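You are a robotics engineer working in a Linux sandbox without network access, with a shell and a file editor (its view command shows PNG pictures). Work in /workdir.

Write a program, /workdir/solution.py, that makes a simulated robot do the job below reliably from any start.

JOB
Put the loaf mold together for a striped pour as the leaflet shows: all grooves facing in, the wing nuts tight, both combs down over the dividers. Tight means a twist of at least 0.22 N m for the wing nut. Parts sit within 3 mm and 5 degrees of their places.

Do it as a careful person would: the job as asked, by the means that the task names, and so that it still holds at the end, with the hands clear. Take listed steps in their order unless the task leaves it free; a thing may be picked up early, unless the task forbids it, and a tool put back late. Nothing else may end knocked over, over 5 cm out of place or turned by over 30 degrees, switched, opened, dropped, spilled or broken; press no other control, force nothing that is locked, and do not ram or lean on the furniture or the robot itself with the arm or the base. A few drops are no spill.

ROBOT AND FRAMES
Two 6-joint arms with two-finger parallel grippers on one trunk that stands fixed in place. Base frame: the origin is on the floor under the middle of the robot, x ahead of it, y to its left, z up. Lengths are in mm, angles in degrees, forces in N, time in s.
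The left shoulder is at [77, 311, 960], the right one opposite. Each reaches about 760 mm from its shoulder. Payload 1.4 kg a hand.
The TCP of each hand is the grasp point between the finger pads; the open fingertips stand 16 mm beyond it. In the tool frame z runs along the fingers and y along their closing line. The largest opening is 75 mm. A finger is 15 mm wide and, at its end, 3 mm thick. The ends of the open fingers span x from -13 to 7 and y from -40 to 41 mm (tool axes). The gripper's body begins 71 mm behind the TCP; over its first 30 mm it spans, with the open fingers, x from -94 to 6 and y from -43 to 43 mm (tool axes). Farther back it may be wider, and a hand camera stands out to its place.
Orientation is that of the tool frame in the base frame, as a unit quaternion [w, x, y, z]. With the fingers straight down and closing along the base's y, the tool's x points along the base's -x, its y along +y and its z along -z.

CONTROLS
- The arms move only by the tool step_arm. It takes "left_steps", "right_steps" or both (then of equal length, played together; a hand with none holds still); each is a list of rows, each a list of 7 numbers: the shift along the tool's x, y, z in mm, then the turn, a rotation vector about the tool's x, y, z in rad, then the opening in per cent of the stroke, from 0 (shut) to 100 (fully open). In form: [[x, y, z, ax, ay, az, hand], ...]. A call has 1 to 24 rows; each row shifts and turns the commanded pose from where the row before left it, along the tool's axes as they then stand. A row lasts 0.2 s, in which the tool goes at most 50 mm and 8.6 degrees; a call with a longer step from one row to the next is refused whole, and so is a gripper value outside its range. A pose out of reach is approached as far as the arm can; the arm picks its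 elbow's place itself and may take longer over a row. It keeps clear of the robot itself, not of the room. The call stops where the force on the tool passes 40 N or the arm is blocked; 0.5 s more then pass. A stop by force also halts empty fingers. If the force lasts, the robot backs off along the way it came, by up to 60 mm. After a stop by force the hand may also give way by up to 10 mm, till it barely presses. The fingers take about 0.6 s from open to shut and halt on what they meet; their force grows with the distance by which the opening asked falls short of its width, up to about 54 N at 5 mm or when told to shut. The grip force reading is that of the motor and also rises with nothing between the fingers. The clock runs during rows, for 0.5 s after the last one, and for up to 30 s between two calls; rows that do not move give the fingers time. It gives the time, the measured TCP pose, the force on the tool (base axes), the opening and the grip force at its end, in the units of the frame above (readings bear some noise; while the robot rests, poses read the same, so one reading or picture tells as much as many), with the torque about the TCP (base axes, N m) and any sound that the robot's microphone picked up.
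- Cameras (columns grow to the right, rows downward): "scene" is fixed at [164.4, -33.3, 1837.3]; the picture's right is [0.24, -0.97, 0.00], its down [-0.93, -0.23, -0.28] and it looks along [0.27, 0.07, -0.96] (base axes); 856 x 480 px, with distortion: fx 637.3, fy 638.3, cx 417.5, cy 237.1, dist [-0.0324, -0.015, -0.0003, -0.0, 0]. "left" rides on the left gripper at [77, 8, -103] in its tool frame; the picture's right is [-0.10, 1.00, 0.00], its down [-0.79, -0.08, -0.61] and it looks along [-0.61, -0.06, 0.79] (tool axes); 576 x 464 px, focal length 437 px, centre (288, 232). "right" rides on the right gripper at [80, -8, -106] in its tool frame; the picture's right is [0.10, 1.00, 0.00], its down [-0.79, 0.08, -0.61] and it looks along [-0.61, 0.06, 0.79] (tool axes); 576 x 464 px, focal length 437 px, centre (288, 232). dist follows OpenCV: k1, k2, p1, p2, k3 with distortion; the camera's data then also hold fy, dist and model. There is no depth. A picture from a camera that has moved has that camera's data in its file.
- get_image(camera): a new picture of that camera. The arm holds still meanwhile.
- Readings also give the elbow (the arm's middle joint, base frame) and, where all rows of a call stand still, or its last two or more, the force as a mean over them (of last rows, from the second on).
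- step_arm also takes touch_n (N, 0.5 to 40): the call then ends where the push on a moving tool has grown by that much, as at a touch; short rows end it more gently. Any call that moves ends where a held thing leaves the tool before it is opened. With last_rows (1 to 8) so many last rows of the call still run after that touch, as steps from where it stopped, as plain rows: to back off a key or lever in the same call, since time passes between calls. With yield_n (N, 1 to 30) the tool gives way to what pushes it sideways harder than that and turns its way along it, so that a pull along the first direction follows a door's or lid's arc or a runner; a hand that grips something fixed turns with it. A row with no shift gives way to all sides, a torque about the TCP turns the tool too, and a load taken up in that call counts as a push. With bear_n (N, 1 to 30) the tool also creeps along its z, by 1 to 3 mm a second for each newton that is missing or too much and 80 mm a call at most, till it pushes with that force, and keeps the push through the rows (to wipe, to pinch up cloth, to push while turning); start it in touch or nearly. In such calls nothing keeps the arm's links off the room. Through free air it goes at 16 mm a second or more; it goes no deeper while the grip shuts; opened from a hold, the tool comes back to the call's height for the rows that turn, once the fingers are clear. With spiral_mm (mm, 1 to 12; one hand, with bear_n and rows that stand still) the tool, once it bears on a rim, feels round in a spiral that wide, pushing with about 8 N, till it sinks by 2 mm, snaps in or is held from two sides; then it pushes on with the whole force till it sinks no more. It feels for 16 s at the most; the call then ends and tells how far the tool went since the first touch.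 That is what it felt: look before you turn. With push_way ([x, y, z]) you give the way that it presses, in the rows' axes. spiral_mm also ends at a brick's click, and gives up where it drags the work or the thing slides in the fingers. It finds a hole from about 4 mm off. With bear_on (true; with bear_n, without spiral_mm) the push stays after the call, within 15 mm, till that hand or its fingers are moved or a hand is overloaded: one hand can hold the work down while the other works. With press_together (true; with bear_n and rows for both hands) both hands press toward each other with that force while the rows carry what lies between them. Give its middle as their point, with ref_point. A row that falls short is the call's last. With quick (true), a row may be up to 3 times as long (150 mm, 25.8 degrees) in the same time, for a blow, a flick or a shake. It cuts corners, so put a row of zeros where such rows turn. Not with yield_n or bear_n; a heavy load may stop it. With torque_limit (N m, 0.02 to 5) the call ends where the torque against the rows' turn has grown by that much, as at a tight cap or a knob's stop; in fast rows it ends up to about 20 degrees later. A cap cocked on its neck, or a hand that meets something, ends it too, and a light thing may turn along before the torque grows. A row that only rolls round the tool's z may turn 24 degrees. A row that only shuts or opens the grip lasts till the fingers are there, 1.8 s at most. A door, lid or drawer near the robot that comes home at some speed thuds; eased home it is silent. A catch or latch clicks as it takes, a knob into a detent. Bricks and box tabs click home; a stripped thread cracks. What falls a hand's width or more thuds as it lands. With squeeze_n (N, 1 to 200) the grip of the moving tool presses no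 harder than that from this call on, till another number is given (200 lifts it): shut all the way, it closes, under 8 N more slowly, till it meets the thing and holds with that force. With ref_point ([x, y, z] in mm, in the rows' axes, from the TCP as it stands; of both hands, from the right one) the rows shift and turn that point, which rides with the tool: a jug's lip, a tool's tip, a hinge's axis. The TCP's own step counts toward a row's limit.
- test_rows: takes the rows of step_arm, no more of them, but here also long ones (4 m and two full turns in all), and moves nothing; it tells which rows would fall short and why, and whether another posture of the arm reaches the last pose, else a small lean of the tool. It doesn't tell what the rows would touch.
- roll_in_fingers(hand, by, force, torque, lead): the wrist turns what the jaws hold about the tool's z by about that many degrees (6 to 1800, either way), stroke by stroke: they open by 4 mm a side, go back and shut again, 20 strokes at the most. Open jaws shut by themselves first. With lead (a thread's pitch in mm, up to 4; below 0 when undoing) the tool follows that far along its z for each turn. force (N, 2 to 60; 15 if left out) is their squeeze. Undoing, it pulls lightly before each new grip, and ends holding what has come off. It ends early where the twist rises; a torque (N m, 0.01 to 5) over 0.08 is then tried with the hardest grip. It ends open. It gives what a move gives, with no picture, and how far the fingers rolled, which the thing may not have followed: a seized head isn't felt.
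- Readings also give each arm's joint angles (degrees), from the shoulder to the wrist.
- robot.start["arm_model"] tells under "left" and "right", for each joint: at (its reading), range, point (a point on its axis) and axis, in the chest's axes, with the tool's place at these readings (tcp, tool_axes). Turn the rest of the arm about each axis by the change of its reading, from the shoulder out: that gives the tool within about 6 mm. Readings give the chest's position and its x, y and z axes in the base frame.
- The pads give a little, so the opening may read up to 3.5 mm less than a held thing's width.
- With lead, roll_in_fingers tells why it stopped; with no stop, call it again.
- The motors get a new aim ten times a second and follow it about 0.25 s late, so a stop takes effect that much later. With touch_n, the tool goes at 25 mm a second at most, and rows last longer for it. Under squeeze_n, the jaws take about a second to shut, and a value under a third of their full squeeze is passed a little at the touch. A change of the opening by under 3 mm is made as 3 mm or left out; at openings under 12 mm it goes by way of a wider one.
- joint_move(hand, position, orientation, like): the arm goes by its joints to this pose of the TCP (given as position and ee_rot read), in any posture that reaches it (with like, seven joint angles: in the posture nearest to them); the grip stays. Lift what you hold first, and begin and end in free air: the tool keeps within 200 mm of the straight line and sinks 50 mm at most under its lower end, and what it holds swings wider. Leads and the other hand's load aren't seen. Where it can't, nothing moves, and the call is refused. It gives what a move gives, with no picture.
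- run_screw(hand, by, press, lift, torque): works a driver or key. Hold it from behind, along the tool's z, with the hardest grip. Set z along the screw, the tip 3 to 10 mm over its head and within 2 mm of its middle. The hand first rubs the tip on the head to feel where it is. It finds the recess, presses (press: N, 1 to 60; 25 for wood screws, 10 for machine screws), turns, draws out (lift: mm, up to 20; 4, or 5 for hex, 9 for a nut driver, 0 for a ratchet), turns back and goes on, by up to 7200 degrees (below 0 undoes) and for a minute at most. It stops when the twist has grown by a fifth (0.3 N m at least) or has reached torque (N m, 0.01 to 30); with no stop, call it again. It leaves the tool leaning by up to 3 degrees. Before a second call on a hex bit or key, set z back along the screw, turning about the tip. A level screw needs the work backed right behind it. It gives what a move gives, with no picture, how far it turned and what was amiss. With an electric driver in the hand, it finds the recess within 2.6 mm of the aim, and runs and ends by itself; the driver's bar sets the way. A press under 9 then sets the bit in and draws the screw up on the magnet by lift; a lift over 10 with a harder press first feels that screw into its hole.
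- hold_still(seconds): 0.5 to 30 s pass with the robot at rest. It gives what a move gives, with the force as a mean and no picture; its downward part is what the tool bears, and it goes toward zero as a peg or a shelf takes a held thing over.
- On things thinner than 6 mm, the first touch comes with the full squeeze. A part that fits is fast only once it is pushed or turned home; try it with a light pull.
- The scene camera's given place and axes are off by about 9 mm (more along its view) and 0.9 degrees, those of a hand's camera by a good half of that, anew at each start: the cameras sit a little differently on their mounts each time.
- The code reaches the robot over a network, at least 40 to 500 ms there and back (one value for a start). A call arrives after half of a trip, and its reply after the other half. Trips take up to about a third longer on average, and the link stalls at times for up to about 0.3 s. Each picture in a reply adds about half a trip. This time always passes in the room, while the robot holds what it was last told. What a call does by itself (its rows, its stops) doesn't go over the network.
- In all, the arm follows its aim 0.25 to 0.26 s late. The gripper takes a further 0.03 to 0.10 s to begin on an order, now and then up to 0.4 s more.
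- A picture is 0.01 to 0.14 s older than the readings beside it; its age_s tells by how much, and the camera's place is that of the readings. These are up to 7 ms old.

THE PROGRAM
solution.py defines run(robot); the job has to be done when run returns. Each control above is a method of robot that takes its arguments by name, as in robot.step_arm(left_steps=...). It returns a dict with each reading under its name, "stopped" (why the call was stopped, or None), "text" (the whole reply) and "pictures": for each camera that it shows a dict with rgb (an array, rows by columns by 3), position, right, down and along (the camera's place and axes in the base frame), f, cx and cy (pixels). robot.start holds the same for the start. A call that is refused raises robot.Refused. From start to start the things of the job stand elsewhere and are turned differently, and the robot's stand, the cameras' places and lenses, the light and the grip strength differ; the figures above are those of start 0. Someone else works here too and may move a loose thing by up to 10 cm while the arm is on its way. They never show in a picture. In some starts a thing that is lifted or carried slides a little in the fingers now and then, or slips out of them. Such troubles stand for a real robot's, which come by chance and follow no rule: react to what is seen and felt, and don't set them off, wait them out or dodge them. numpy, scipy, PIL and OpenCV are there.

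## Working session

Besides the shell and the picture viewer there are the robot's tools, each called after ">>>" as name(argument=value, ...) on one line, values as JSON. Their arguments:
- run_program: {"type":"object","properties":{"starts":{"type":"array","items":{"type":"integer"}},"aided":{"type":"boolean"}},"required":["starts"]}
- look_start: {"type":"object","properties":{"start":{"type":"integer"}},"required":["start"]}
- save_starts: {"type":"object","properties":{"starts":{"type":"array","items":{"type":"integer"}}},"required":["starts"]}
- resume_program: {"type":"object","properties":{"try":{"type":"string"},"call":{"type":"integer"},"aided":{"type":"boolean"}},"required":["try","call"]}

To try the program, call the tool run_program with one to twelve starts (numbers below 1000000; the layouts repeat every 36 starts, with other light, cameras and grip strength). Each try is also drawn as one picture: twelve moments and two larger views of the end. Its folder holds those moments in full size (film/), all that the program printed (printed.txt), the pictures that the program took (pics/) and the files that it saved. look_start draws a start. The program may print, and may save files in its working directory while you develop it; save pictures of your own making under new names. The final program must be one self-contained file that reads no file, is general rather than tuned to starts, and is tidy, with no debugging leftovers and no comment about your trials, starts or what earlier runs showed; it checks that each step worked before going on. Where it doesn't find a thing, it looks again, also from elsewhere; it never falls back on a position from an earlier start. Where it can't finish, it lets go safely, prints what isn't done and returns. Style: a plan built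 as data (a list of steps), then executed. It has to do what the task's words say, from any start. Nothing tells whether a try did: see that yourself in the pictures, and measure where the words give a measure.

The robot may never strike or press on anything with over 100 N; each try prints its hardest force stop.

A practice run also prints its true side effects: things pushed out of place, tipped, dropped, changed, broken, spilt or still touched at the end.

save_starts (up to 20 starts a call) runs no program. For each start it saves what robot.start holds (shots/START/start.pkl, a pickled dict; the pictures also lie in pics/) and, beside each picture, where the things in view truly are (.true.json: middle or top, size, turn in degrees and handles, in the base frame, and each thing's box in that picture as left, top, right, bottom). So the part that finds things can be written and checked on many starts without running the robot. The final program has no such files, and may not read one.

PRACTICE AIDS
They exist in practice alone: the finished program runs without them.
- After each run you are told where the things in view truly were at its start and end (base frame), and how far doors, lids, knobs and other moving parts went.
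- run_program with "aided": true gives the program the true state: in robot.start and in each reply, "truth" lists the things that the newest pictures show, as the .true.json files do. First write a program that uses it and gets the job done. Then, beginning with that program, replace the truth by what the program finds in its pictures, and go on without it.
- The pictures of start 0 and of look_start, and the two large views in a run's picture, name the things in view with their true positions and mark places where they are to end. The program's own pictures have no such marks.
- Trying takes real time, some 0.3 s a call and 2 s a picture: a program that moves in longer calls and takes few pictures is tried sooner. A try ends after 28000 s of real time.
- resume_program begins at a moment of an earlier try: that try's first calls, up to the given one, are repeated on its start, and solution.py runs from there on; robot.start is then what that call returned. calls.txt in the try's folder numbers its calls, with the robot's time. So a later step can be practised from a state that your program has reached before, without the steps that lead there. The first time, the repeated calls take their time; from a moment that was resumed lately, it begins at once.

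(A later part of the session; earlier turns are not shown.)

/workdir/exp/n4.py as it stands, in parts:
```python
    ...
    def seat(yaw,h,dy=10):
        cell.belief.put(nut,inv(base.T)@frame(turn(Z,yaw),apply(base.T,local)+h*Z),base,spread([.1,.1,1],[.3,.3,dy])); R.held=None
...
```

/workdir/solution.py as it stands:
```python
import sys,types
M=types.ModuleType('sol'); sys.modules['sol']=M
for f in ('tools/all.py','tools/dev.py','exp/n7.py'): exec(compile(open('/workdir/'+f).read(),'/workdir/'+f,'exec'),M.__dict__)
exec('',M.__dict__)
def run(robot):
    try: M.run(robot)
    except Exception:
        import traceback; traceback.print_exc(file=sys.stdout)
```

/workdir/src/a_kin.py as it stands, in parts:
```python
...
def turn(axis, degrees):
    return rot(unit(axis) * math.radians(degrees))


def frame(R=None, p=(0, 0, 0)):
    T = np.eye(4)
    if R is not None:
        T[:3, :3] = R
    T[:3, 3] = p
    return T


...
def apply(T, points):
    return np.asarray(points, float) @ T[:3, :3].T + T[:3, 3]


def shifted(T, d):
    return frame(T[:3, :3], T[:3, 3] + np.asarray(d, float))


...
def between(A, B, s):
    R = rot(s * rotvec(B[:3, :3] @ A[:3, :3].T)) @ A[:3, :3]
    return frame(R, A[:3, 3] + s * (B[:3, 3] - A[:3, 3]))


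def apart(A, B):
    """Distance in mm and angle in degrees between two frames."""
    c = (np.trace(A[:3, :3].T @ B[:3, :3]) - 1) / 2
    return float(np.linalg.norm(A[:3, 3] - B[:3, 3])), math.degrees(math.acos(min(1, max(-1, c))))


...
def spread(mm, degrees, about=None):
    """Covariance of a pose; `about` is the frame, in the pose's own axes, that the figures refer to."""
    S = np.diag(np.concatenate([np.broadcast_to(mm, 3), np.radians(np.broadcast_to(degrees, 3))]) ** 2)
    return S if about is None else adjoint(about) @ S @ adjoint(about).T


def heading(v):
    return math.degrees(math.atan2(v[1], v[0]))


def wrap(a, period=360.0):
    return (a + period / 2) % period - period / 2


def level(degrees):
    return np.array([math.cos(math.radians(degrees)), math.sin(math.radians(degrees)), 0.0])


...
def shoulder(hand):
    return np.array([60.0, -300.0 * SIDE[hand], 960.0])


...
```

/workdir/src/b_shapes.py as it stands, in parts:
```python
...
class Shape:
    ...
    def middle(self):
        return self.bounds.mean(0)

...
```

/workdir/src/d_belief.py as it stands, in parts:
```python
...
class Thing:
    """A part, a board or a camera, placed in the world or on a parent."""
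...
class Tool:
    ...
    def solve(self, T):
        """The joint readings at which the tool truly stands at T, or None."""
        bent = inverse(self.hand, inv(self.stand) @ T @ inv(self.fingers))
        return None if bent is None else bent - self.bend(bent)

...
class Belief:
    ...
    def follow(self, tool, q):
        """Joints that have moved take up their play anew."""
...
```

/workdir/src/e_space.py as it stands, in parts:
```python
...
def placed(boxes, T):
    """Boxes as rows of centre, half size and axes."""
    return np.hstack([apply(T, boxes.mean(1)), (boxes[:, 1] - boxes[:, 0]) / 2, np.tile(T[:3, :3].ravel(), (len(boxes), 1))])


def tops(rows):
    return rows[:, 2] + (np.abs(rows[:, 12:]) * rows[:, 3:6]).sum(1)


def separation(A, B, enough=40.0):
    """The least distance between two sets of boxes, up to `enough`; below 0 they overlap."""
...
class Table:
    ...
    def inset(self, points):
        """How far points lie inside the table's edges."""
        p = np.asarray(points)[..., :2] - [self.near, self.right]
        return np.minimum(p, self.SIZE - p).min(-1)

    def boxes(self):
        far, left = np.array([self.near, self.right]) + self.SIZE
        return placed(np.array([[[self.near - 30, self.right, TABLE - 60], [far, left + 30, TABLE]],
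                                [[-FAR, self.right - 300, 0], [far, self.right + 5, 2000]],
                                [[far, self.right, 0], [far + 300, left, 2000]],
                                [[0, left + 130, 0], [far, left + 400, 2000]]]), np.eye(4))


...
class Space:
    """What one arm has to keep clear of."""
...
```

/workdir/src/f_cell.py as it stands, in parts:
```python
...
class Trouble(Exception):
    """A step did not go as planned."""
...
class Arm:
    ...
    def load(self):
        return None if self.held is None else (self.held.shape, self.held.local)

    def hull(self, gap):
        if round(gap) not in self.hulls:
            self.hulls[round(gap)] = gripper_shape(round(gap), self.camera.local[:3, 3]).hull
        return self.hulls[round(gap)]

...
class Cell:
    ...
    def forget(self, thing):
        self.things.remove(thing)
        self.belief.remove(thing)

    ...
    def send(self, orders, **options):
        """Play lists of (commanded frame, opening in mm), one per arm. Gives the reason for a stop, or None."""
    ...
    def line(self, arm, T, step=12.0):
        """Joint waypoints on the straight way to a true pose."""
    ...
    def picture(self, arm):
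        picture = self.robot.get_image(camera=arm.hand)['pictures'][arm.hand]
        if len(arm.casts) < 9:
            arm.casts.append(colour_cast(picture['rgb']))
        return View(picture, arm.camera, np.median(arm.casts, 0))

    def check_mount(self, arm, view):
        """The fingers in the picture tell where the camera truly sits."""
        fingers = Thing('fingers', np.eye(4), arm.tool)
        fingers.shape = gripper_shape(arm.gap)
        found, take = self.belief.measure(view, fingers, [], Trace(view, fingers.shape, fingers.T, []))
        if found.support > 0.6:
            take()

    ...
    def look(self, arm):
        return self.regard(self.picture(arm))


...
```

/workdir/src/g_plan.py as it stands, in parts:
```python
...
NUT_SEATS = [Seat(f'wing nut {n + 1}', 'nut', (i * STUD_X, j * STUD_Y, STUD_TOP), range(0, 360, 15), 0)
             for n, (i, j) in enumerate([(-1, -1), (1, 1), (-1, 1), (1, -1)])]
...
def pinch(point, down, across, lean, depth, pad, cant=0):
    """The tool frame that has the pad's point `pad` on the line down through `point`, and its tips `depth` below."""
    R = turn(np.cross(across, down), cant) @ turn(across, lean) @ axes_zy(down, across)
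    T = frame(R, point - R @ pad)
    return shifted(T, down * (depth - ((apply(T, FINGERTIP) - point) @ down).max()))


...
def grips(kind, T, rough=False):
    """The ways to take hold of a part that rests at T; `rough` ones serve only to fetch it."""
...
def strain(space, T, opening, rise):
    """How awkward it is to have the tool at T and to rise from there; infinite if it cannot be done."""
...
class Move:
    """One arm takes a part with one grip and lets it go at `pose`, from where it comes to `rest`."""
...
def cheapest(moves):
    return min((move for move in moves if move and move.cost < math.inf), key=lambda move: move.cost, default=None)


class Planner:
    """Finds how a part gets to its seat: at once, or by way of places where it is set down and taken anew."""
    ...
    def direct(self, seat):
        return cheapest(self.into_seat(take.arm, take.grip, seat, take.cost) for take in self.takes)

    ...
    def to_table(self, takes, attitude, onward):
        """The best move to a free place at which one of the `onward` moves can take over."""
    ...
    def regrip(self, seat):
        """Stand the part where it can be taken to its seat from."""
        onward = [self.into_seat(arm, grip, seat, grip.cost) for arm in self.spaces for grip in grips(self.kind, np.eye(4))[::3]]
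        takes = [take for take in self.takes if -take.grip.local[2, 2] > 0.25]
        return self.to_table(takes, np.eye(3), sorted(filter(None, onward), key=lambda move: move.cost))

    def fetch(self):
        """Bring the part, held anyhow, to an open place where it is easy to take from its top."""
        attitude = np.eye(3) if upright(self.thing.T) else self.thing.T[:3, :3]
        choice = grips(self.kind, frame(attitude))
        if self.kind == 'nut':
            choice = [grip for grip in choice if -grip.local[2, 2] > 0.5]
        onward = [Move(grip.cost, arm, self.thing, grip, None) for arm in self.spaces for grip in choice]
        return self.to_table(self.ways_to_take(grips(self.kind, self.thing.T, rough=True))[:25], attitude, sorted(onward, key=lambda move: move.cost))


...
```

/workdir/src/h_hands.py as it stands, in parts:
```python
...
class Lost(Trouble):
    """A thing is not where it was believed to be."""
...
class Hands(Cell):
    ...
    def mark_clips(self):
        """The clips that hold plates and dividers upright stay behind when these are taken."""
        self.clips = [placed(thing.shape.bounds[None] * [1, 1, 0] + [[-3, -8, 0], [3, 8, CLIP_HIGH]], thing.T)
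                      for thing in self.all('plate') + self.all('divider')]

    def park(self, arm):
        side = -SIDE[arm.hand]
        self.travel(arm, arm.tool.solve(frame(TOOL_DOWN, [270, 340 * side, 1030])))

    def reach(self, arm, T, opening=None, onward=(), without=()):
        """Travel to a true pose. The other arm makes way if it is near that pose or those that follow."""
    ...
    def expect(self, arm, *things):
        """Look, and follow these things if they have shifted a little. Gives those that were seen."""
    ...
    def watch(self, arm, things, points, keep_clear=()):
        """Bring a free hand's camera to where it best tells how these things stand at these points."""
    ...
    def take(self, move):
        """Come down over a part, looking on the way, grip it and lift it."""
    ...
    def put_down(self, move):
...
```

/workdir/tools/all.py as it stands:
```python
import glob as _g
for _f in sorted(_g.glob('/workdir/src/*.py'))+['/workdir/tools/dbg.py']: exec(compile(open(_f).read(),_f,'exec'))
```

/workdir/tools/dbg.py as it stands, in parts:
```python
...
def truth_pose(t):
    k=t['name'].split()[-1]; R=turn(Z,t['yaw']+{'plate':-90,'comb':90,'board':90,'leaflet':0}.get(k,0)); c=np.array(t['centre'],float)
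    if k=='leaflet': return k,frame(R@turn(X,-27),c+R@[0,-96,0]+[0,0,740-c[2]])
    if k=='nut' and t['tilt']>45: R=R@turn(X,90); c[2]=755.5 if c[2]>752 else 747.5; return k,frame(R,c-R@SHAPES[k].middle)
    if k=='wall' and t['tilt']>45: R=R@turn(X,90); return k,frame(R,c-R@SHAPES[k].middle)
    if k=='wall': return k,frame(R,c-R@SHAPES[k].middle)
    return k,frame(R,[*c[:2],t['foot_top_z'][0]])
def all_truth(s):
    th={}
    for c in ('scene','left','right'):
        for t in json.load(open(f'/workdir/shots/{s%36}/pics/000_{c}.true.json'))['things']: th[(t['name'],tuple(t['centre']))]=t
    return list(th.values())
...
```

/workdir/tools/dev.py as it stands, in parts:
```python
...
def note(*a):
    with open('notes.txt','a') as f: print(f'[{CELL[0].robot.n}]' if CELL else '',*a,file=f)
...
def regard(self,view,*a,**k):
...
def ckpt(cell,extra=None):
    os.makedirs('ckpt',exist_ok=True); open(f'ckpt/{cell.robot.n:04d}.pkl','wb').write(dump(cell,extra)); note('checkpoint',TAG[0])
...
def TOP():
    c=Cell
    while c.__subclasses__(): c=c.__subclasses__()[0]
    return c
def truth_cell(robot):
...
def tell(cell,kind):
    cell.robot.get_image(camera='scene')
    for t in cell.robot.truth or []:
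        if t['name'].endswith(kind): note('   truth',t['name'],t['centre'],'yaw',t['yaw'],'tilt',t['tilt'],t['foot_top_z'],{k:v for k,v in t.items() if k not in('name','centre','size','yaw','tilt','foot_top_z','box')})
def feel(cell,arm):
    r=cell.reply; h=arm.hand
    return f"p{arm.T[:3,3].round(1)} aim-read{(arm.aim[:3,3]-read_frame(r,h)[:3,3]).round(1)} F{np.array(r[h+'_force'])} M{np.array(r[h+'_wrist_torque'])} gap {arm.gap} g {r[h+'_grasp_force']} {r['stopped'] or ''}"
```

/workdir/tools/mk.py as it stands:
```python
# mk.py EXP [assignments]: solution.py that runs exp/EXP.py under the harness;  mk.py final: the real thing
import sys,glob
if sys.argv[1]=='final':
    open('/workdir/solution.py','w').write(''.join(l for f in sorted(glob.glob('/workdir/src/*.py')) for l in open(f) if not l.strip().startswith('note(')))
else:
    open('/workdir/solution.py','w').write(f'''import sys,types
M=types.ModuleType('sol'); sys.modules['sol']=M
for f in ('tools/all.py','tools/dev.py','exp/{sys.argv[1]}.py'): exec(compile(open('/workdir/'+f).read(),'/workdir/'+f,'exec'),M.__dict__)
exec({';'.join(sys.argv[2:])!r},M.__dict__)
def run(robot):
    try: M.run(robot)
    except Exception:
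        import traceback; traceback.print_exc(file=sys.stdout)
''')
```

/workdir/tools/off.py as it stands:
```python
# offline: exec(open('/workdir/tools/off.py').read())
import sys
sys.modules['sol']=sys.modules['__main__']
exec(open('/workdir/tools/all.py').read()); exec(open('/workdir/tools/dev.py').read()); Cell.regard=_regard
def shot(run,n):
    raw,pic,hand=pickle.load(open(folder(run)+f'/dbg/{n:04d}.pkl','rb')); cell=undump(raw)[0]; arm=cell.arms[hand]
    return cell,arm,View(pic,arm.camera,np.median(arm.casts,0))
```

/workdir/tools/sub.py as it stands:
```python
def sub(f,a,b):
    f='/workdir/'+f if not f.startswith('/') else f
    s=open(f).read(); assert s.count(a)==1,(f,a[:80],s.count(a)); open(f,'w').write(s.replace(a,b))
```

```bash
cd /workdir; cat > src/k_base.py <<'E'


# ---------------------------------------------------------------- drawing the base within reach

STUD_TOPS = np.array([seat.place for seat in NUT_SEATS])
TOW_OPENING = 30.0


def site_cost(T):
    """How awkward the work is with the base at T: its studs have to be near enough, yet clear of the robot."""
    studs = apply(T, STUD_TOPS)
    far = np.min([np.linalg.norm((studs - shoulder(hand))[:, :2], axis=1) for hand in SIDE], 0).max()
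    askew = wrap(heading(T[:3, 0]) - 90, 180)
    return (max(0, far - 435) / 18) ** 2 + (max(0, 290 - studs[:, 0].min()) / 15) ** 2 + (askew / 75) ** 2


def stations(start, goal, step):
    mm, degrees = apart(start, goal)
    count = max(1, math.ceil((mm + 2.5 * degrees) / step))
    return [between(start, goal, k / count) for k in range(count + 1)]


class Tow:
    """One hand's hold on a stud. It keeps its bearing to the shoulder while the stud turns between the pads."""

    def __init__(self, arm, stud, roll, lean):
        self.arm, self.stud, self.roll, self.lean = arm, stud, roll, lean
        self.cost, self.boxes = (roll / 60) ** 2 + (lean / 30) ** 2, []

    def pose(self, base):
        top = apply(base, self.stud)
        return pinch(top, -Z, level(heading(top - shoulder(self.arm.hand)) + self.roll + 90), -self.lean, 24.0, [-3, 0, 3])

    def rate(self, way, obstacles):
        """Note the arm's boxes for as much of the way as it can follow."""
        for base in way:
            space = Space(self.arm, np.vstack([obstacles, placed(SHAPES['base'].hull, base)]))
            cost = strain(space, self.pose(base), TOW_OPENING, 40.0)
            if cost == math.inf:
                break
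            self.cost += cost / len(way)
            self.boxes.append(self.arm.boxes(self.arm.tool.solve(self.pose(base)), TOW_OPENING))
        return self


class BaseMover(NutRunner):
    """Slides the base, by two of its studs, to where both arms can work on it."""

    def choose_site(self):
        """The best place that the base can be slid to, and the loose parts that lie in the way."""
        base, slab = self.base, self.base.shape.hull[:1]
        loose = self.all('nut') + self.all('wall')
        fixed = self.obstacles([base] + loose)
        fixed = fixed[tops(fixed) > TABLE + 4]
        room = separation(placed(slab, base.T), fixed)
        sites = [frame(turn(Z, yaw) @ base.T[:3, :3], [x, y, base.T[2, 3]])
                 for x in range(330, 471, 10) for y in range(-90, 91, 10) for yaw in range(-90, 91, 6)]
        costs = [1 + site_cost(T) + np.dot(apart(base.T, T), [1 / 300, 1 / 100]) for T in sites]
        best = (site_cost(base.T), base.T, [])
        for k in np.argsort(costs):
            if costs[k] >= best[0]:
                break
            if self.table.inset(apply(sites[k], base.shape.corners)).min() < -12:
                continue
            swept = [placed(slab, T) for T in stations(base.T, sites[k], 30.0)]
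            rooms = [separation(boxes, fixed) for boxes in swept]
            if rooms[-1] < 10 or min(rooms) < min(8, room - 2):
                continue
            in_way = [thing for thing in loose if separation(placed(thing.shape.hull, thing.T), np.vstack(swept[1:])) < 8]
            cost = costs[k] + 12 / rooms[-1] + sum(0.3 + 3 * thing.failures for thing in in_way)
            if cost < best[0]:
                best = (cost, sites[k], in_way)
        return best[1:]

    def choose_tows(self, site):
        """The two holds that get the base farthest toward the site, and where that is."""
        way, obstacles = stations(self.base.T, site, 30.0), self.obstacles([self.base])
        left, right = ([Tow(arm, stud, roll, lean).rate(way, obstacles) for stud in STUD_TOPS
                        for roll in range(-60, 61, 20) for lean in range(0, 45, 11)] for arm in self.arms.values())
        for count in range(len(way), 1, -1):
            pairs = [(a, b) for a in left if len(a.boxes) >= count for b in right if len(b.boxes) >= count]
            for a, b in sorted(pairs, key=lambda pair: pair[0].cost + pair[1].cost):
                if np.abs(a.stud - b.stud).max() > 0 and all(separation(a.boxes[k], b.boxes[k]) > (20 if k else 34) for k in range(count)):
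                    return (a, b), way[count - 1]
        raise Trouble('the base cannot be drawn nearer')

    def tow(self, site):
        base = self.base
        tows, goal = self.choose_tows(site)
        note('TOW', dT(base.T, site), dT(goal, site), [(t.stud[:2], t.roll, t.lean) for t in tows])
        for tow in tows:
            self.reach(tow.arm, shifted(tow.pose(base.T), 40 * Z), TOW_OPENING)
            if not self.expect(tow.arm, base):
                raise Lost(base)
        for height in (12, 0):
            self.go({tow.arm: self.line(tow.arm, shifted(tow.pose(base.T), height * Z)) for tow in tows}, free=height > 0, touch_n=10)
            for tow in tows:
                self.expect(tow.arm, base)
        self.send({tow.arm: [(tow.arm.aim, 0.0)] * 6 for tow in tows}, squeeze_n=SQUEEZE['base'])
        held = [apply(inv(tow.arm.T) @ base.T, tow.stud) for tow in tows]

        def felt():
            a, b = (apply(tow.arm.T, point) for tow, point in zip(tows, held))
            R = turn(Z, heading(b - a) - heading(tows[1].stud - tows[0].stud))
            return frame(R, [*((a + b - R @ (tows[0].stud + tows[1].stud)) / 2)[:2], TABLE])

        if all(tow.arm.gap > 2 for tow in tows):
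            way = stations(base.T, goal, 8.0)[1:]
            stopped = self.go({tow.arm: [tow.arm.tool.solve(tow.pose(T)) for T in way] for tow in tows}, free=False)
            note('   towed', dT(goal, felt()), *[feel(self, t.arm) for t in tows])
            beyond = [tow.arm.tool.solve(tow.pose(between(felt(), goal, 1.8))) for tow in tows]
            if not stopped and min(map(slack, beyond)) > 0 and np.dot(apart(felt(), goal), [1, 2.5]) < 60:
                self.go({tow.arm: [q] for tow, q in zip(tows, beyond)}, free=False)
            note('   towed', dT(goal, felt()), *[feel(self, t.arm) for t in tows])
            self.belief.put(base, felt(), None, spread([3, 3, 3], [0.3, 0.3, 2]))
        self.go({tow.arm: [tow.arm.q] for tow in tows}, free=False)
        self.send({tow.arm: [(tow.arm.aim, TOW_OPENING)] * 4 for tow in tows}, squeeze_n=200)
        self.go({tow.arm: self.line(tow.arm, shifted(tow.arm.T, 40 * Z)) for tow in tows})
        if not any([self.expect(tow.arm, base) for tow in tows]):
            raise Lost(base)
        note('   base', dT(goal, base.T))

    def place_base(self):
        for _ in range(8):
            site, in_way = self.choose_site()
            if apart(site, self.base.T)[0] == 0 and not in_way:
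                return
            self.reserved = [placed(self.base.shape.hull + [[-8, -8, 0], [8, 8, 0]], T) for T in stations(self.base.T, site, 30.0)]
            if not in_way:
                self.tow(site)
            for thing in in_way:
                move = Planner(self, thing).clear()
                if move is None:
                    thing.failures += 1
                    break
                self.take(move)
                self.put_down(move)
            self.reserved = []
E
cat > /tmp/ed.py <<'E'
exec(open('/workdir/tools/sub.py').read())
sub('src/g_plan.py','''    def fetch(self):''','''    def clear(self):
        """Move the part out of the way, if possible so that it stands ready."""
        onward = [Move(grip.cost, arm, self.thing, grip, None) for arm in self.spaces for grip in grips(self.kind, np.eye(4)) if grip.cost < 0.25]
        return self.to_table([take for take in self.takes if -take.grip.local[2, 2] > 0.25], np.eye(3), onward) or self.fetch()

    def fetch(self):''')
E
python /tmp/ed.py
cat > exp/t_base.py <<'E'
exec(open('/workdir/tools/off.py').read()); exec(open('/workdir/tools/top.py').read())
def offline_cell(s):
    class R: start=pickle.load(open(f'/workdir/shots/{s}/start.pkl','rb'))
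    c=TOP()(R)
    for t in all_truth(s): c.add(Thing(*truth_pose(t)),spread(1,1))
    if len(c.all('board'))==1:
        b=c.all('board')[0].T; c.add(Thing('board',shifted(b,Y*590*-np.sign(b[1,3]))),spread(1,1))
    B=min(c.all('board'),key=lambda t:t.T[1,3]).T
    c.table.near=round((B[0,3]-201-180)/50)*50+180; c.table.right=round((B[1,3]-330+490)/50)*50-490
    c.mark_clips()
    return c
if __name__=='__main__':
  for s in eval(sys.argv[1]):
    c=offline_cell(s); t0=time.time(); out=[]
    for k in range(5):
        site,way=c.choose_site()
        if apart(site,c.base.T)[0]==0: break
        out.append(f'site{site[:2,3].round()} {heading(site[:3,0]):.0f} way{[t.kind for t in way]}')
        for t in way: c.forget(t)
        try: tows,goal=c.choose_tows(site)
        except Trouble: out.append('FAIL'); break
        out.append(f'{[(t.roll,t.lean) for t in tows]} left{np.round(apart(goal,site))}'); c.base.local=goal
    print(s,*out,f'cost {site_cost(c.base.T):.1f} {time.time()-t0:.0f}s',flush=True)
E
(OMP_NUM_THREADS=1 python exp/t_base.py 'range(0,18)' > /tmp/o1 2>&1 & OMP_NUM_THREADS=1 python exp/t_base.py 'range(18,36)' > /tmp/o2 2>&1; wait); cat /tmp/o1 /tmp/o2 | cut -c1-260
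```

```text
0 site[370.  70.] 81 way[] [(0, 11), (0, 11)] left[0. 0.] cost 1.5 3s
1 site[370. -60.] -73 way['nut'] [(40, 11), (-20, 0)] left[0. 0.] cost 0.1 2s
2 cost 7.6 2s
3 site[360.  20.] -91 way[] [(0, 11), (0, 22)] left[0. 0.] cost 0.0 2s
4 site[420.  30.] 83 way[] [(0, 22), (0, 11)] left[0. 0.] cost 5.9 2s
5 cost 63.8 6s
6 site[360.  90.] -3 way[] [(0, 11), (0, 22)] left[0. 0.] cost 4.6 4s
7 site[360. -10.] -93 way[] [(0, 11), (0, 11)] left[0. 0.] cost 0.0 2s
8 site[380.   0.] -89 way[] [(0, 11), (0, 11)] left[0. 0.] cost 0.2 2s
9 site[380.  90.] -118 way[] [(0, 11), (0, 11)] left[0. 0.] cost 0.5 2s
10 site[370.  40.] -98 way['nut', 'nut', 'nut'] [(40, 11), (0, 22)] left[0. 0.] cost 0.1 2s
11 site[400.  60.] -90 way['nut'] [(20, 11), (-20, 22)] left[0. 0.] cost 9.4 2s
12 site[360.  40.] -97 way['nut', 'nut'] [(20, 0), (-40, 11)] left[0. 0.] cost 0.0 2s
13 site[370. -20.] -83 way['nut'] [(0, 11), (0, 11)] left[0. 0.] cost 0.0 2s
14 site[410. -10.] -88 way['nut', 'nut'] [(-40, 22), (0, 22)] left[0. 0.] cost 3.5 1s
15 site[410. -10.] -88 way['nut'] [(20, 11), (0, 33)] left[0. 0.] cost 3.5 1s
16 site[350.  40.] -92 way[] [(0, 11), (0, 11)] left[0. 0.] cost 0.1 2s
17 site[360. -20.] -90 way[] [(0, 11), (0, 11)] left[0. 0.] cost 0.0 2s
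18 site[360. -50.] -85 way['nut'] [(0, 22), (-40, 0)] left[0. 0.] cost 0.2 2s
19 site[360.  30.] -91 way['nut'] [(40, 0), (-20, 11)] left[0. 0.] cost 0.0 2s
20 site[360. -30.] 93 way[] [(0, 11), (0, 11)] left[0. 0.] cost 0.0 2s
21 site[400.  90.] 90 way[] [(0, 22), (0, 22)] left[0. 0.] cost 10.6 2s
22 site[350. -20.] 90 way[] [(0, 11), (0, 11)] left[0. 0.] cost 0.0 3s
23 site[410.  70.] -95 way['nut'] [(20, 0), (-20, 22)] left[0. 0.] cost 11.3 2s
24 cost 1.6 0s
25 site[360. -10.] 90 way[] [(0, 11), (0, 11)] left[0. 0.] cost 0.0 3s
26 site[410.  10.] 88 way['nut'] [(0, 33), (-20, 22)] left[0. 0.] cost 3.5 1s
27 site[350.  40.] 88 way['nut'] [(0, 11), (0, 11)] left[0. 0.] cost 0.1 2s
28 site[350. -30.] -90 way['nut', 'nut'] [(0, 11), (0, 22)] left[0. 0.] cost 0.0 3s
29 site[360.  10.] -85 way[] [(0, 11), (0, 11)] left[0. 0.] cost 0.0 3s
30 site[360.  40.] -93 way[] [(0, 11), (0, 11)] left[0. 0.] cost 0.1 3s
31 site[360.  60.] -92 way[] [(0, 11), (0, 11)] left[0. 0.] cost 1.2 2s
32 site[380. -60.] -73 way['nut'] [(20, 22), (-20, 0)] left[0. 0.] cost 0.4 2s
33 site[400.  10.] 90 way[] [(20, 11), (-20, 22)] left[0. 0.] cost 2.5 2s
34 site[370.  90.] -115 way['nut', 'wall'] [(0, 11), (0, 11)] left[0. 0.] cost 0.6 2s
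35 site[410.  20.] 95 way[] [(0, 11), (0, 33)] left[0. 0.] cost 7.9 2s
```

```bash
cd /workdir; cat > /tmp/ed.py <<'E'
exec(open('/workdir/tools/sub.py').read())
f='src/k_base.py'
sub(f,'''for y in range(-90, 91, 10) for yaw''','''for y in range(-60, 61, 10) for yaw''')
sub(f,'''[x, y, base.T[2, 3]])''','''[x, middle + y, TABLE])''')
sub(f,'''        sites = [frame(''','''        middle = np.clip(np.mean([board.T[1, 3] for board in self.all('board')] or base.T[1, 3]), base.T[1, 3] - 100, base.T[1, 3] + 100)
        sites = [frame(''')
sub(f,'''            if self.table.inset(apply(sites[k], base.shape.corners)).min() < -12:
                continue
''','''            overhang = max(0, -self.table.inset(apply(sites[k], base.shape.corners)).min())
            if overhang > 28:
                continue
''')
sub(f,'''cost = costs[k] + 12 / rooms[-1] +''','''cost = costs[k] + (overhang / 15) ** 2 + 12 / rooms[-1] +''')
sub('exp/t_base.py','''f'cost {site_cost(c.base.T):.1f} ''','''f'cost {site_cost(c.base.T):.1f} over {-c.table.inset(apply(c.base.T,c.base.shape.corners)).min():.0f} {[(w and (w.arm.hand[0],w.lean,round(w.cost))) for w in map(c.swing,NUT_SEATS)]} ''')
E
python /tmp/ed.py
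(OMP_NUM_THREADS=1 python exp/t_base.py '[0,2,4,5,6,11,14]' > /tmp/o1 2>&1 & OMP_NUM_THREADS=1 python exp/t_base.py '[21,23,24,31,33,34,35]' > /tmp/o2 2>&1; wait); cat /tmp/o1 /tmp/o2 | cut -c1-260
```

```text
0 site[360. 111.] 93 way[] [(0, 11), (0, 22)] left[0. 0.] cost 0.7 over 7 [('l', 0, 1), ('l', 0, 1), ('l', 0, 1), ('l', 0, 1)] 3s
2 site[360. 140.] -86 way[] [(0, 11), (0, 11)] left[0. 0.] cost 0.0 over -91 [('l', 0, 1), ('l', 0, 1), ('l', 0, 1), ('l', 0, 1)] 2s
4 site[390.  33.] 89 way[] [(0, 22), (0, 11)] left[0. 0.] cost 2.8 over 22 [('r', 8, 2), ('l', 0, 1), ('l', 0, 1), ('l', 0, 1)] 3s
5 site[370. 144.] -93 way['nut'] [(20, 0), (-20, 22)] left[0. 0.] cost 0.0 over -3 [('l', 0, 1), ('l', 0, 1), ('l', 0, 1), ('l', 0, 1)] 2s
6 site[370. 135.] 75 way[] [(0, 11), (0, 22)] left[0. 0.] cost 0.0 over -28 [('l', 0, 1), ('l', 0, 1), ('l', 0, 1), ('l', 0, 1)] 4s
11 site[390. 142.] -90 way['nut'] [(0, 11), (0, 33)] left[0. 0.] cost 1.5 over 20 [('l', 0, 1), ('l', 0, 2), ('l', 0, 1), ('l', 0, 1)] 2s
14 site[400. -10.] -88 way['nut', 'nut'] [(-40, 22), (0, 22)] left[0. 0.] cost 1.9 over 15 [('l', 0, 1), ('r', 0, 2), ('l', 8, 2), ('r', 0, 1)] 2s
21 site[390. 122.] 90 way[] [(0, 22), (0, 22)] left[0. 0.] cost 3.3 over 20 [('l', 8, 2), ('l', 0, 1), ('l', 0, 1), ('l', 0, 1)] 2s
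23 site[390. 122.] -89 way['nut'] [(20, 0), (-20, 22)] left[0. 0.] cost 3.4 over 22 [('l', 0, 1), ('l', 8, 2), ('l', 0, 1), ('l', 0, 1)] 2s
24 site[370. 145.] -91 way[] [(0, 11), (0, 11)] left[0. 0.] cost 0.0 over -108 [('l', 0, 1), ('l', 0, 1), ('l', 0, 1), ('l', 0, 1)] 1s
31 site[360.  64.] -92 way[] [(0, 11), (0, 11)] left[0. 0.] cost 1.5 over 5 [('l', 0, 1), ('r', 0, 2), ('l', 0, 1), ('l', 0, 1)] 2s
33 site[400.  10.] 90 way[] [(20, 11), (-20, 22)] left[0. 0.] cost 2.4 over 10 [('r', 8, 2), ('l', 0, 1), ('r', 0, 1), ('l', 0, 2)] 2s
34 site[360. 141.] -85 way['wall'] [(0, 11), (0, 11)] left[0. 0.] cost 0.0 over -39 [('l', 0, 1), ('l', 0, 1), ('l', 0, 1), ('l', 0, 1)] 2s
35 site[400.  15.] 89 way[] [(0, 11), (0, 33)] left[0. 0.] cost 2.6 over 12 [('r', 8, 2), ('l', 0, 1), ('r', 0, 1), ('l', 0, 2)] 3s
```

```bash
cd /workdir; cat > exp/t_full.py <<'E'
__name__='x'
exec(open('/workdir/exp/t_base.py').read())
lean=lambda m:round(math.degrees(math.acos(min(1,-(m.thing.T@m.grip.local)[2,2]))))
show=lambda m:f'{m.arm.hand[0]}{lean(m)}({m.cost:.0f})'
def note(*a): pass
for s in eval(sys.argv[1]):
    c=offline_cell(s); out=[]; t0=time.time()
    c.take=lambda m:out.append('clear:'+m.thing.kind+show(m))
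    c.put_down=lambda m:setattr(m.thing,'local',m.rest)
    c.tow=lambda site:setattr(c.base,'local',site)
    c.place_base()
    for seat in WALL_SEATS+PLATE_SEATS+NUT_SEATS+DIVIDER_SEATS+COMB_SEATS:
        txt=seat.kind[0].upper()
        for n in range(4):
            P=[Planner(c,th) for th in c.all(seat.kind) if th.parent is None]
            if not P: txt+='?'; break
            m=cheapest(p.direct(seat) for p in P)
            if m: txt+=show(m); m.thing.local,m.thing.parent=m.pose,c.base; break
            m=cheapest(p.regrip(seat) for p in P); sep='>'
            if not m: m=cheapest(p.fetch() for p in P); sep='~'
            if not m or n==3: th=P[0].thing; txt+='FAIL'+str(th.middle.round()); th.local,th.parent=seat.poses[0],c.base; break
            txt+=show(m)+sep; m.thing.local=m.rest
        out.append(txt)
    print(s,c.base.T[:2,3].round(),f'{site_cost(c.base.T):.0f}',' '.join(out),f'{time.time()-t0:.0f}s',flush=True)
E
(OMP_NUM_THREADS=1 nohup python exp/t_full.py 'range(36)' > /tmp/full1 2>&1 &) 
cat > exp/b1.py <<'E'
def run(robot):
    cell=truth_cell(robot)
    for a in cell.arms.values():
        v=cell.picture(a); cell.check_mount(a,v); cell.regard(v)
    for a in cell.arms.values():
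        cell.park(a); cell.look(a)
    for a in cell.arms.values():
        cell.watch(a,[cell.base],[cell.base.middle]); cell.look(a)
    B=min(cell.all('board'),key=lambda t:t.T[1,3]).T
    cell.table.near=round((B[0,3]-201-180)/50)*50+180; cell.table.right=round((B[1,3]-330+490)/50)*50-490
    cell.place_base(); ckpt(cell); tell(cell,'base')
E
python tools/mk.py b1
```

```text
(no output)
```

>>> run_program(starts=[21,26,29], aided=true)

```text
start 21: the program ran to its end; ended at 48 s after 30 calls; force stops 0; side effects: none; picture: runs/025_start21/film.png
truly, at the start (base frame, mm): mold base middle [528.0, 80.0, 789.0], turned 30.0 degrees; long wall middle [570.0, 537.0, 781.0], turned 23.0 degrees; grooved end plate middle [591.0, 341.0, 783.0], turned -94.0 degrees; long wall middle [532.0, 418.0, 783.0], turned -4.0 degrees; grooved end plate middle [461.0, 350.0, 783.0], turned -94.0 degrees; divider middle [563.0, -110.0, 790.0], turned 1.0 degrees; divider middle [564.0, -150.0, 790.0], turned 1.0 degrees; divider middle [565.0, -190.0, 790.0], turned 1.0 degrees; spacer comb middle [581.0, -247.0, 767.0], turned -89.0 degrees; spacer comb middle [582.0, -292.0, 767.0], turned -89.0 degrees; wing nut middle [357.0, -110.0, 747.0], turned -152.0 degrees; wing nut middle [388.0, -178.0, 747.0], turned -58.0 degrees; wing nut middle [495.0, -374.0, 747.0], turned -159.0 degrees; wing nut middle [366.0, -340.0, 747.0], turned 172.0 degrees; mold divider board middle [540.0, -208.0, 754.0], turned -89.0 degrees; mold wall board middle [530.0, 391.0, 750.0], turned -94.0 degrees
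truly, at the end (base frame, mm): mold base middle [388.0, 118.0, 789.0], turned 87.0 degrees; long wall middle [570.0, 537.0, 781.0], turned 23.0 degrees; grooved end plate middle [591.0, 341.0, 783.0], turned -94.0 degrees; long wall middle [532.0, 418.0, 783.0], turned -4.0 degrees; grooved end plate middle [461.0, 350.0, 783.0], turned -94.0 degrees; divider middle [563.0, -110.0, 790.0], turned 1.0 degrees; divider middle [564.0, -150.0, 790.0], turned 1.0 degrees; divider middle [565.0, -190.0, 790.0], turned 1.0 degrees; wing nut middle [357.0, -110.0, 747.0], turned -152.0 degrees; wing nut middle [388.0, -178.0, 747.0], turned -58.0 degrees; wing nut middle [366.0, -340.0, 747.0], turned 172.0 degrees; mold divider board middle [540.0, -208.0, 754.0], turned -89.0 degrees; mold wall board middle [530.0, 391.0, 750.0], turned -94.0 degrees; loaf mold leaflet middle [838.0, 83.0, 873.0], turned -87.0 degrees

start 26: the program ran to its end; ended at 69 s after 48 calls; force stops 0; side effects: none; picture: runs/025_start26/film.png
truly, at the start (base frame, mm): mold base middle [581.0, -12.0, 789.0], turned 88.0 degrees; long wall middle [559.0, 440.0, 780.0], turned -163.0 degrees; grooved end plate middle [596.0, 245.0, 783.0], turned -90.0 degrees; long wall middle [552.0, 323.0, 783.0], turned -4.0 degrees; grooved end plate middle [466.0, 245.0, 783.0], turned -90.0 degrees; divider middle [556.0, -213.0, 790.0], turned 0.0 degrees; divider middle [556.0, -253.0, 790.0], turned 0.0 degrees; divider middle [556.0, -293.0, 790.0], turned 0.0 degrees; spacer comb middle [571.0, -350.0, 767.0], turned -90.0 degrees; spacer comb middle [571.0, -395.0, 767.0], turned -90.0 degrees; wing nut middle [400.0, -167.0, 747.0], turned -168.0 degrees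; wing nut middle [402.0, -66.0, 747.0], turned 172.0 degrees; wing nut middle [403.0, -493.0, 747.0], turned -169.0 degrees; wing nut middle [396.0, -272.0, 755.0], turned -141.0 degrees; mold divider board middle [531.0, -310.0, 754.0], turned -90.0 degrees; mold wall board middle [531.0, 290.0, 750.0], turned -90.0 degrees
truly, at the end (base frame, mm): mold base middle [401.0, 10.0, 789.0], turned 87.0 degrees; long wall middle [559.0, 440.0, 780.0], turned -163.0 degrees; grooved end plate middle [596.0, 245.0, 783.0], turned -90.0 degrees; long wall middle [552.0, 323.0, 783.0], turned -4.0 degrees; grooved end plate middle [466.0, 245.0, 783.0], turned -90.0 degrees; divider middle [556.0, -213.0, 790.0], turned 0.0 degrees; divider middle [556.0, -253.0, 790.0], turned 0.0 degrees; divider middle [556.0, -293.0, 790.0], turned 0.0 degrees; spacer comb middle [571.0, -350.0, 767.0], turned -90.0 degrees; spacer comb middle [571.0, -395.0, 767.0], turned -90.0 degrees; wing nut middle [400.0, -167.0, 747.0], turned -168.0 degrees; wing nut middle [425.0, -380.0, 757.0], turned 135.0 degrees; wing nut middle [403.0, -493.0, 747.0], turned -169.0 degrees; wing nut middle [398.0, -271.0, 755.0], turned -141.0 degrees; mold wall board middle [531.0, 290.0, 750.0], turned -90.0 degrees; mold divider board middle [531.0, -310.0, 754.0], turned -90.0 degrees

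start 29: the program ran to its end; ended at 53 s after 31 calls; force stops 0; side effects: none; picture: runs/025_start29/film.png
truly, at the start (base frame, mm): mold base middle [362.0, -51.0, 789.0], turned -19.0 degrees; long wall middle [380.0, 205.0, 783.0], turned -6.0 degrees; grooved end plate middle [446.0, 264.0, 783.0], turned -94.0 degrees; long wall middle [386.0, 341.0, 783.0], turned -4.0 degrees; grooved end plate middle [317.0, 272.0, 783.0], turned -94.0 degrees; divider middle [406.0, -213.0, 790.0], turned 0.0 degrees; divider middle [406.0, -253.0, 790.0], turned 0.0 degrees; divider middle [406.0, -293.0, 790.0], turned 0.0 degrees; spacer comb middle [421.0, -350.0, 767.0], turned -90.0 degrees; spacer comb middle [421.0, -395.0, 767.0], turned -90.0 degrees; wing nut middle [230.0, -428.0, 747.0], turned -75.0 degrees; wing nut middle [408.0, -456.0, 747.0], turned -13.0 degrees; wing nut middle [481.0, -440.0, 749.0], turned 58.0 degrees; wing nut middle [306.0, -445.0, 747.0], turned 65.0 degrees; mold wall board middle [384.0, 313.0, 750.0], turned -94.0 degrees; mold divider board middle [381.0, -310.0, 754.0], turned -90.0 degrees
truly, at the end (base frame, mm): mold base middle [354.0, 15.0, 789.0], turned -80.0 degrees; long wall middle [380.0, 205.0, 783.0], turned -6.0 degrees; grooved end plate middle [446.0, 264.0, 783.0], turned -94.0 degrees; long wall middle [386.0, 341.0, 783.0], turned -4.0 degrees; grooved end plate middle [317.0, 272.0, 783.0], turned -94.0 degrees; divider middle [406.0, -213.0, 790.0], turned 0.0 degrees; divider middle [406.0, -253.0, 790.0], turned 0.0 degrees; divider middle [406.0, -293.0, 790.0], turned 0.0 degrees; spacer comb middle [421.0, -350.0, 767.0], turned -90.0 degrees; spacer comb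 middle [421.0, -395.0, 767.0], turned -90.0 degrees; wing nut middle [230.0, -428.0, 747.0], turned -75.0 degrees; wing nut middle [408.0, -456.0, 747.0], turned -13.0 degrees; wing nut middle [481.0, -440.0, 749.0], turned 58.0 degrees; wing nut middle [306.0, -445.0, 747.0], turned 65.0 degrees; mold wall board middle [384.0, 313.0, 750.0], turned -94.0 degrees; loaf mold leaflet middle [665.0, 62.0, 873.0], turned -85.0 degrees
```

```bash
cd /workdir; cut -c1-250 runs/025_start26/notes.txt; sleep 420; cat /tmp/full1 | cut -c1-330
```

```text
[9] TAKE nut right [402.06 -64.13 747.81] lean 16 cost 12.4
[17]    at grip [ 0.49 -0.42 -2.39  0.02 -0.11  0.04]
[19]    shut p[404.5 -56.8 759.1] aim-read[-1.3 -1.6 -5.3] F[-0.4  0.3  2. ] M[-0.02  0.01  0.01] gap 34.4 g 14.3 
[20]    lifted p[404.2 -56.2 828.7] aim-read[0.9 0.9 3.7] F[-1.8 -0.2  0.3] M[ 0.   -0.01  0.02] gap 34.4 g 15.0 
[21]    in hand [ 0.46 -4.45 -0.35  0.76 -1.23  1.83]
[21] PUT nut [ 427.63 -377.19  748.  ]
[25]    down [ 1.09  0.69 -1.4  -0.19 -0.27  0.06] p[ 423.3 -379.2  771.6] aim-read[ 2.8 -2.4 -1.8] F[-2.7  0.3  2.8] M[-0.03  0.04  0.02] gap 34.4 g 14.6 
[29] TOW [ 13.82 182.01   0.08   0.     0.     0.  ] [0. 0. 0. 0. 0. 0.] [(array([78., 61.]), 0, 33), (array([-78.,  61.]), -20, 11)]
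[41]    towed [-0.    1.01  0.    0.04 -0.01 -1.44] p[338.9  95.3 825.5] aim-read[-0.1 -2.4  6. ] F[ 2.7 -0.8 -1.9] M[-0.05  0.03 -0.02] gap 5.9 g 21.4  p[329.7 -64.7 824.7] aim-read[1.5 0.6 7. ] F[ 0.8  0.2 -2.4] M[ 0.1   0.04 -0.06] gap 5.8 g 21.1 
[42]    towed [-0.78  1.03  0.    0.04 -0.02 -0.62] p[337.7  94.3 825.6] aim-read[ 0.6 -4.2  7.7] F[ 1.7 -0.6 -3.8] M[-0.02  0.04  0.04] gap 5.9 g 21.3  p[330.7 -67.  824.5] aim-read[ 6.5 -0.9  8.9] F[-0.9  0.1 -3.6] M[ 0.09  0.08 -0.01] gap 5.8 g 21
[47]    base [ 0.57 -1.06  0.03  0.06  0.03 -0.45]
[47] checkpoint 
[48]    truth mold base [401.0, 10.0, 789.0] yaw 87.0 tilt 0 [740.0, 838.0] {}
0 [360. 111.] 1 Wl12(4) Wl16(4) Pl12(3) Pl20(9)>l8(4) Nr0(14)~r20(15)>r12(5) Nr0(15)~r20(16)>r28(5) NFAIL[ 642. -183.  748.] NFAIL[ 324. -178.  748.] Dr28(5) Dr32(7) Dr24(6) Cr16(7)~r8(6)~r0(6)~FAIL[ 390. -399.  759.] Cr16(7)~r4(6)~r4(6)~FAIL[ 438. -252.  767.] 21s
1 [370. -63.] 0 clear:nutr0(14) Wl8(11)>l8(5) Wl24(4) Pl4(7) Pl12(11)>r32(5) Nr16(14)>r4(4) Nr16(14)>r0(4) NFAIL[ 421. -236.  748.] NFAIL[ 362. -494.  748.] Dr12(4) Dr4(5) Dr8(5) Cr12(7)~r0(6)~r4(6)~FAIL[ 257. -490.  759.] Cr12(6)~r4(6)~r4(7)~FAIL[ 346. -398.  767.] 23s
2 [360. 140.] 0 Wl4(4) Wl8(3) Pl8(8)>l4(3) Pl8(3) Nr16(16)>r32(6) Nr0(14)~r24(16)>r32(5) NFAIL[230. -41. 748.] N? Dl20(4) Dr28(6) Dl28(6) Cr4(6)~r0(6)~r8(6)~FAIL[ 364. -244.  767.] Cr4(6)~r4(6)~r4(6)~FAIL[ 347. -336.  759.] 15s
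3 [370.  16.] 0 Wl12(3) Wl16(4) Pl4(8)>l8(3) Pl24(5) Nr28(14)>r4(4) Nr32(15)>r4(4) Nr40(16)>r28(5) Nr0(15)~r32(14)>r4(4) Dr16(4) Dr12(5) Dr16(5) Cr12(7)~r12(7)~r4(6)~FAIL[ 387. -170.  759.] Cr4(6)~r0(6)~r4(6)~FAIL[ 376. -164.  759.] 25s
4 [390.  33.] 3 Wl20(4) Wl20(14)~l24(13)~l12(14)~FAIL[485. 583. 751.] Pl24(4) Pl28(10)>l4(4) Nr0(15)~r24(14)>r4(4) Nr0(15)~r20(15)>r8(5) Nr40(19)~r20(15)>r12(4) NFAIL[ 621. -388.  748.] Dr24(4) Dr24(6) Dr24(6) Cr24(7)~r4(6)~r4(7)~FAIL[ 362. -273.  759.] Cr24(8)~r8(6)~r4(7)~FAIL[ 354. -312.  759.] 29s
5 [370. 144.] 0 clear:nutl32(13) Wl12(4) Wl12(4) Pl8(8)>l4(4) Pl20(4) Nl8(4) Nr20(16)>r24(5) Nr0(13)~r40(20)>l24(6) Nr28(15)>r0(4) Dr32(5) Dr32(7) Dr36(7) Cr16(7)~r4(6)~r4(6)~FAIL[ 525. -202.  767.] Cr4(6)~r4(6)~r4(6)~FAIL[ 368. -324.  759.] 24s
6 [370. 135.] 0 Wl8(4) Wl0(4) Pl8(3) Pl12(9)>l4(3) Nr20(15)>r8(4) Nl0(13)~l24(14)>l0(4) Nr20(19)>r8(4) Nl12(14)~l20(14)>l0(4) Dr32(5) Dr32(7) Dr28(6) Cr8(6)~r0(6)~r8(6)~FAIL[ 250. -196.  759.] Cr4(6)~r4(6)~r0(6)~FAIL[ 384. -212.  767.] 25s
7 [360. -10.] 0 Wl12(3) Wl20(4) Pl4(8)>l8(3) Pl28(5) Nr0(14)~r16(15)>r12(4) Nr28(18)~r32(14)>r4(4) NFAIL[ 282. -390.  748.] NFAIL[ 407. -179.  748.] Dr12(4) Dr8(5) Dr12(5) Cr8(7)~r8(7)~r0(6)~FAIL[ 350. -505.  759.] Cr4(6)~r4(6)~r4(6)~FAIL[ 432. -348.  767.] 24s
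8 [380.  -4.] 0 Wl12(3) Wl20(4) Pl4(8)>l8(3) Pl32(5) Nr20(14)>r4(4) Nr4(14)~r16(15)>r8(4) Nl8(15)~l24(14)>l4(4) NFAIL[ 215. -221.  748.] Dr12(4) Dr12(5) Dr16(5) Cr8(6)~r8(6)~r4(6)~FAIL[231. -57. 759.] Cr4(6)~l4(6)~l4(6)~FAIL[238. -23. 759.] 21s
9 [350. 116.] 0 Wl8(10)>r16(4) Wl8(4) Pl8(8)>l4(3) Pl8(3) Nr20(15)~r28(16)>r28(5) Nr32(17)~r20(15)>r8(5) NFAIL[ 197. -148.  748.] NFAIL[213.   7. 748.] Dr24(5) Dr24(6) Dr28(6) Cr4(6)~r4(6)~r0(6)~FAIL[ 348. -260.  767.] Cr0(6)~r4(6)~r4(6)~FAIL[ 418. -275.  767.] 26s
10 [360.  31.] 0 clear:nutl16(13) clear:nutl16(13) clear:nutr24(14) Wl12(3) Wl12(4) Pl4(8)>l4(3) Pl20(4) Nl4(4) Nr4(4) Nl8(4) Nr16(15)~r28(14)>r8(4) Dr16(4) Dr16(5) Dr20(6) Cr12(7)~r12(7)~r4(6)~FAIL[ 384. -429.  759.] Cr4(7)~r8(7)~r8(6)~FAIL[ 395. -299.  767.] 18s
11 [390. 142.] 1 clear:nutr24(13) Wl4(7) Wl24(5) Pl8(9)>l4(4) Pl24(5) Nr36(6) Nr16(15)>r28(5) Nr20(15)~r16(14)>l4(4) NFAIL[ 389. -116.  748.] Dr36(6) Dr32(7) Dr40(8) Cr20(8)~r8(6)~r4(6)~FAIL[ 571. -250.  767.] Cr4(7)~r0(6)~r4(7)~FAIL[ 467. -412.  759.] 17s
12 [360.  40.] 0 clear:nutr0(13) clear:nutr16(12) Wl12(3) Wl12(4) Pl4(8)>l8(3) Pl16(4) Nr20(5) Nr20(14)>r4(4) Nr4(15)~r20(16)>r28(6) Nr4(16)~r28(14)>r4(4) Dr16(4) Dr16(5) Dr20(5) Cr8(7)~r8(6)~r8(6)~FAIL[ 369. -323.  767.] Cr0(6)~r4(6)~r4(6)~FAIL[ 309. -479.  759.] 22s
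13 [370. -11.] 0 clear:nutr24(13) Wl28(10)~l36(13)>l0(6) Wl8(11)~l4(12)~l8(12)~FAIL[483. 540. 751.] Pl4(9)>l8(3) Pl32(5) Nr0(4) Nr16(14)>r4(4) NFAIL[ 605. -445.  748.] N? Dr16(4) Dr16(5) Dr16(5) Cr16(7)~r0(6)~r4(6)~FAIL[ 524. -359.  767.] Cr0(6)~r4(6)~r8(6)~FAIL[ 429. -356.  767.] 18s
14 [400. -10.] 2 clear:nutl0(16) clear:nutl28(14) Wl16(4) Wl28(5) Pl8(9)>l8(4) Pl36(6) Nl16(4) Nr32(14)>r4(4) Nl20(15)>l4(4) Nr24(14)>r8(4) Dr20(4) Dr20(6) Dr24(6) Cr24(7)~r4(6)~r4(6)~FAIL[ 571. -350.  767.] Cr4(6)~r4(7)~r8(7)~FAIL[ 475. -363.  767.] 22s
15 [400.  -8.] 2 clear:nutr12(14) Wl28(5) Wl28(5) Pl8(8)>l8(3) Pl36(6) Nr16(14)>r12(4) Nr24(15)>r12(4) Nr0(15)~r16(15)>r28(5) NFAIL[ 636. -437.  748.] Dr20(4) Dr20(6) Dr24(6) Cr24(7)~r4(6)~r4(6)~FAIL[ 571. -350.  767.] Cr4(6)~r0(6)~r0(6)~FAIL[ 354. -324.  759.] 21s
16 [360.  34.] 0 Wl4(10)>l16(4) Wl4(16)~l12(4) Pl4(8)>l8(3) Pl20(4) Nr16(14)>l4(4) Nr32(15)>r4(4) Nr32(16)>r28(6) Nr8(14)~r16(13)>r4(4) Dr16(4) Dr12(5) Dr16(5) Cr8(6)~r8(6)~r8(6)~FAIL[ 362. -291.  767.] Cr4(6)~r4(6)~r4(6)~FAIL[ 293. -458.  759.] 24s
17 [360. -20.] 0 Wl12(4) Wl20(4) Pl4(8)>l8(3) Pl32(5) Nr16(14)~r16(15)>r8(4) Nr24(16)~r36(14)>r4(4) NFAIL[ 190. -269.  748.] NFAIL[ 196. -114.  748.] Dr12(3) Dr8(5) Dr12(5) Cr4(6)~r4(6)~r4(7)~FAIL[ 350. -352.  767.] Cr8(6)~r4(6)~r4(6)~FAIL[ 328. -334.  767.] 24s
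18 [360. -30.] 0 clear:nutr0(14) Wl16(4) Wl20(4) Pl4(9)>l8(3) Pl36(6) Nr16(14)>r16(4) Nr16(14)>r20(5) Nr4(15)~r28(16)>r8(5) Nr16(15)~r16(14)>r4(4) Dr16(4) Dr8(5) Dr16(5) Cr16(7)~r16(7)~r12(7)~FAIL[ 464. -401.  767.] Cr8(7)~r8(7)~r4(6)~FAIL[ 412. -435.  767.] 26s
19 [360.  30.] 0 clear:nutr24(13) Wl12(3) Wl16(4) Pl4(8)>l8(3) Pl20(4) Nr16(5) Nr16(14)>r4(4) Nr0(14)~r20(16)>r28(5) Nr0(15)~r28(15)>r4(4) Dr16(4) Dr16(5) Dr20(6) Cr16(7)~r4(6)~r4(6)~FAIL[ 357. -273.  767.] Cr16(7)~r4(7)~r4(6)~FAIL[ 422. -348.  767.] 19s
20 [360. -30.] 0 Wl20(5) Wl12(3) Pl36(6) Pl4(8)>l4(3) Nr16(15)>r8(5) Nr16(15)>l4(4) Nr0(14)~r28(16)>r4(4) NFAIL[ 223. -322.  748.] Dr12(3) Dr12(5) Dr8(5) Cr8(7)~r8(6)~r4(6)~FAIL[ 349. -430.  767.] Cr4(7)~r4(6)~r0(6)~FAIL[ 377. -431.  767.] 23s
21 [390. 122.] 3 Wl16(4) Wl44(18)>r36(6) Pl12(4) Pl28(10)>l4(4) Nr16(15)>r24(5) Nr20(17)>r32(6) Nr20(16)>r8(4) NFAIL[ 388. -178.  748.] Dr32(5) Dr36(7) Dr32(7) Cr24(7)~r4(6)~r4(6)~FAIL[ 581. -247.  767.] Cr4(6)~r0(6)~r0(7)~FAIL[ 425. -405.  759.] 19s
22 [350. -18.] 0 Wl16(4) Wl12(3) Pl28(5) Pl4(9)>l8(3) Nr16(14)>r4(4) Nr4(14)~r16(14)>r8(4) Nr0(14)~r16(14)>r4(4) Nr8(14)~r20(15)>r20(5) Dr12(4) Dr16(5) Dr8(5) Cr12(7)~r4(6)~r12(7)~FAIL[ 318. -301.  767.] Cr4(6)~r4(6)~r4(6)~FAIL[ 382. -389.  767.] 25s
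23 [390. 122.] 3 clear:nutl16(13) Wl28(14)>l8(5) Wl16(4) Pl8(8)>l4(3) Pl24(5) Nl12(4) Nr4(13)~r20(16)>r24(5) Nr8(14)~r16(14)>l16(4) Nr12(16)~r20(15)>r16(4) Dr32(5) Dr32(7) Dr36(7) Cr24(7)~r4(7)~r4(6)~FAIL[ 344. -289.  759.] Cr20(7)~r8(7)~r8(7)~FAIL[ 359. -434.  759.] 25s
```

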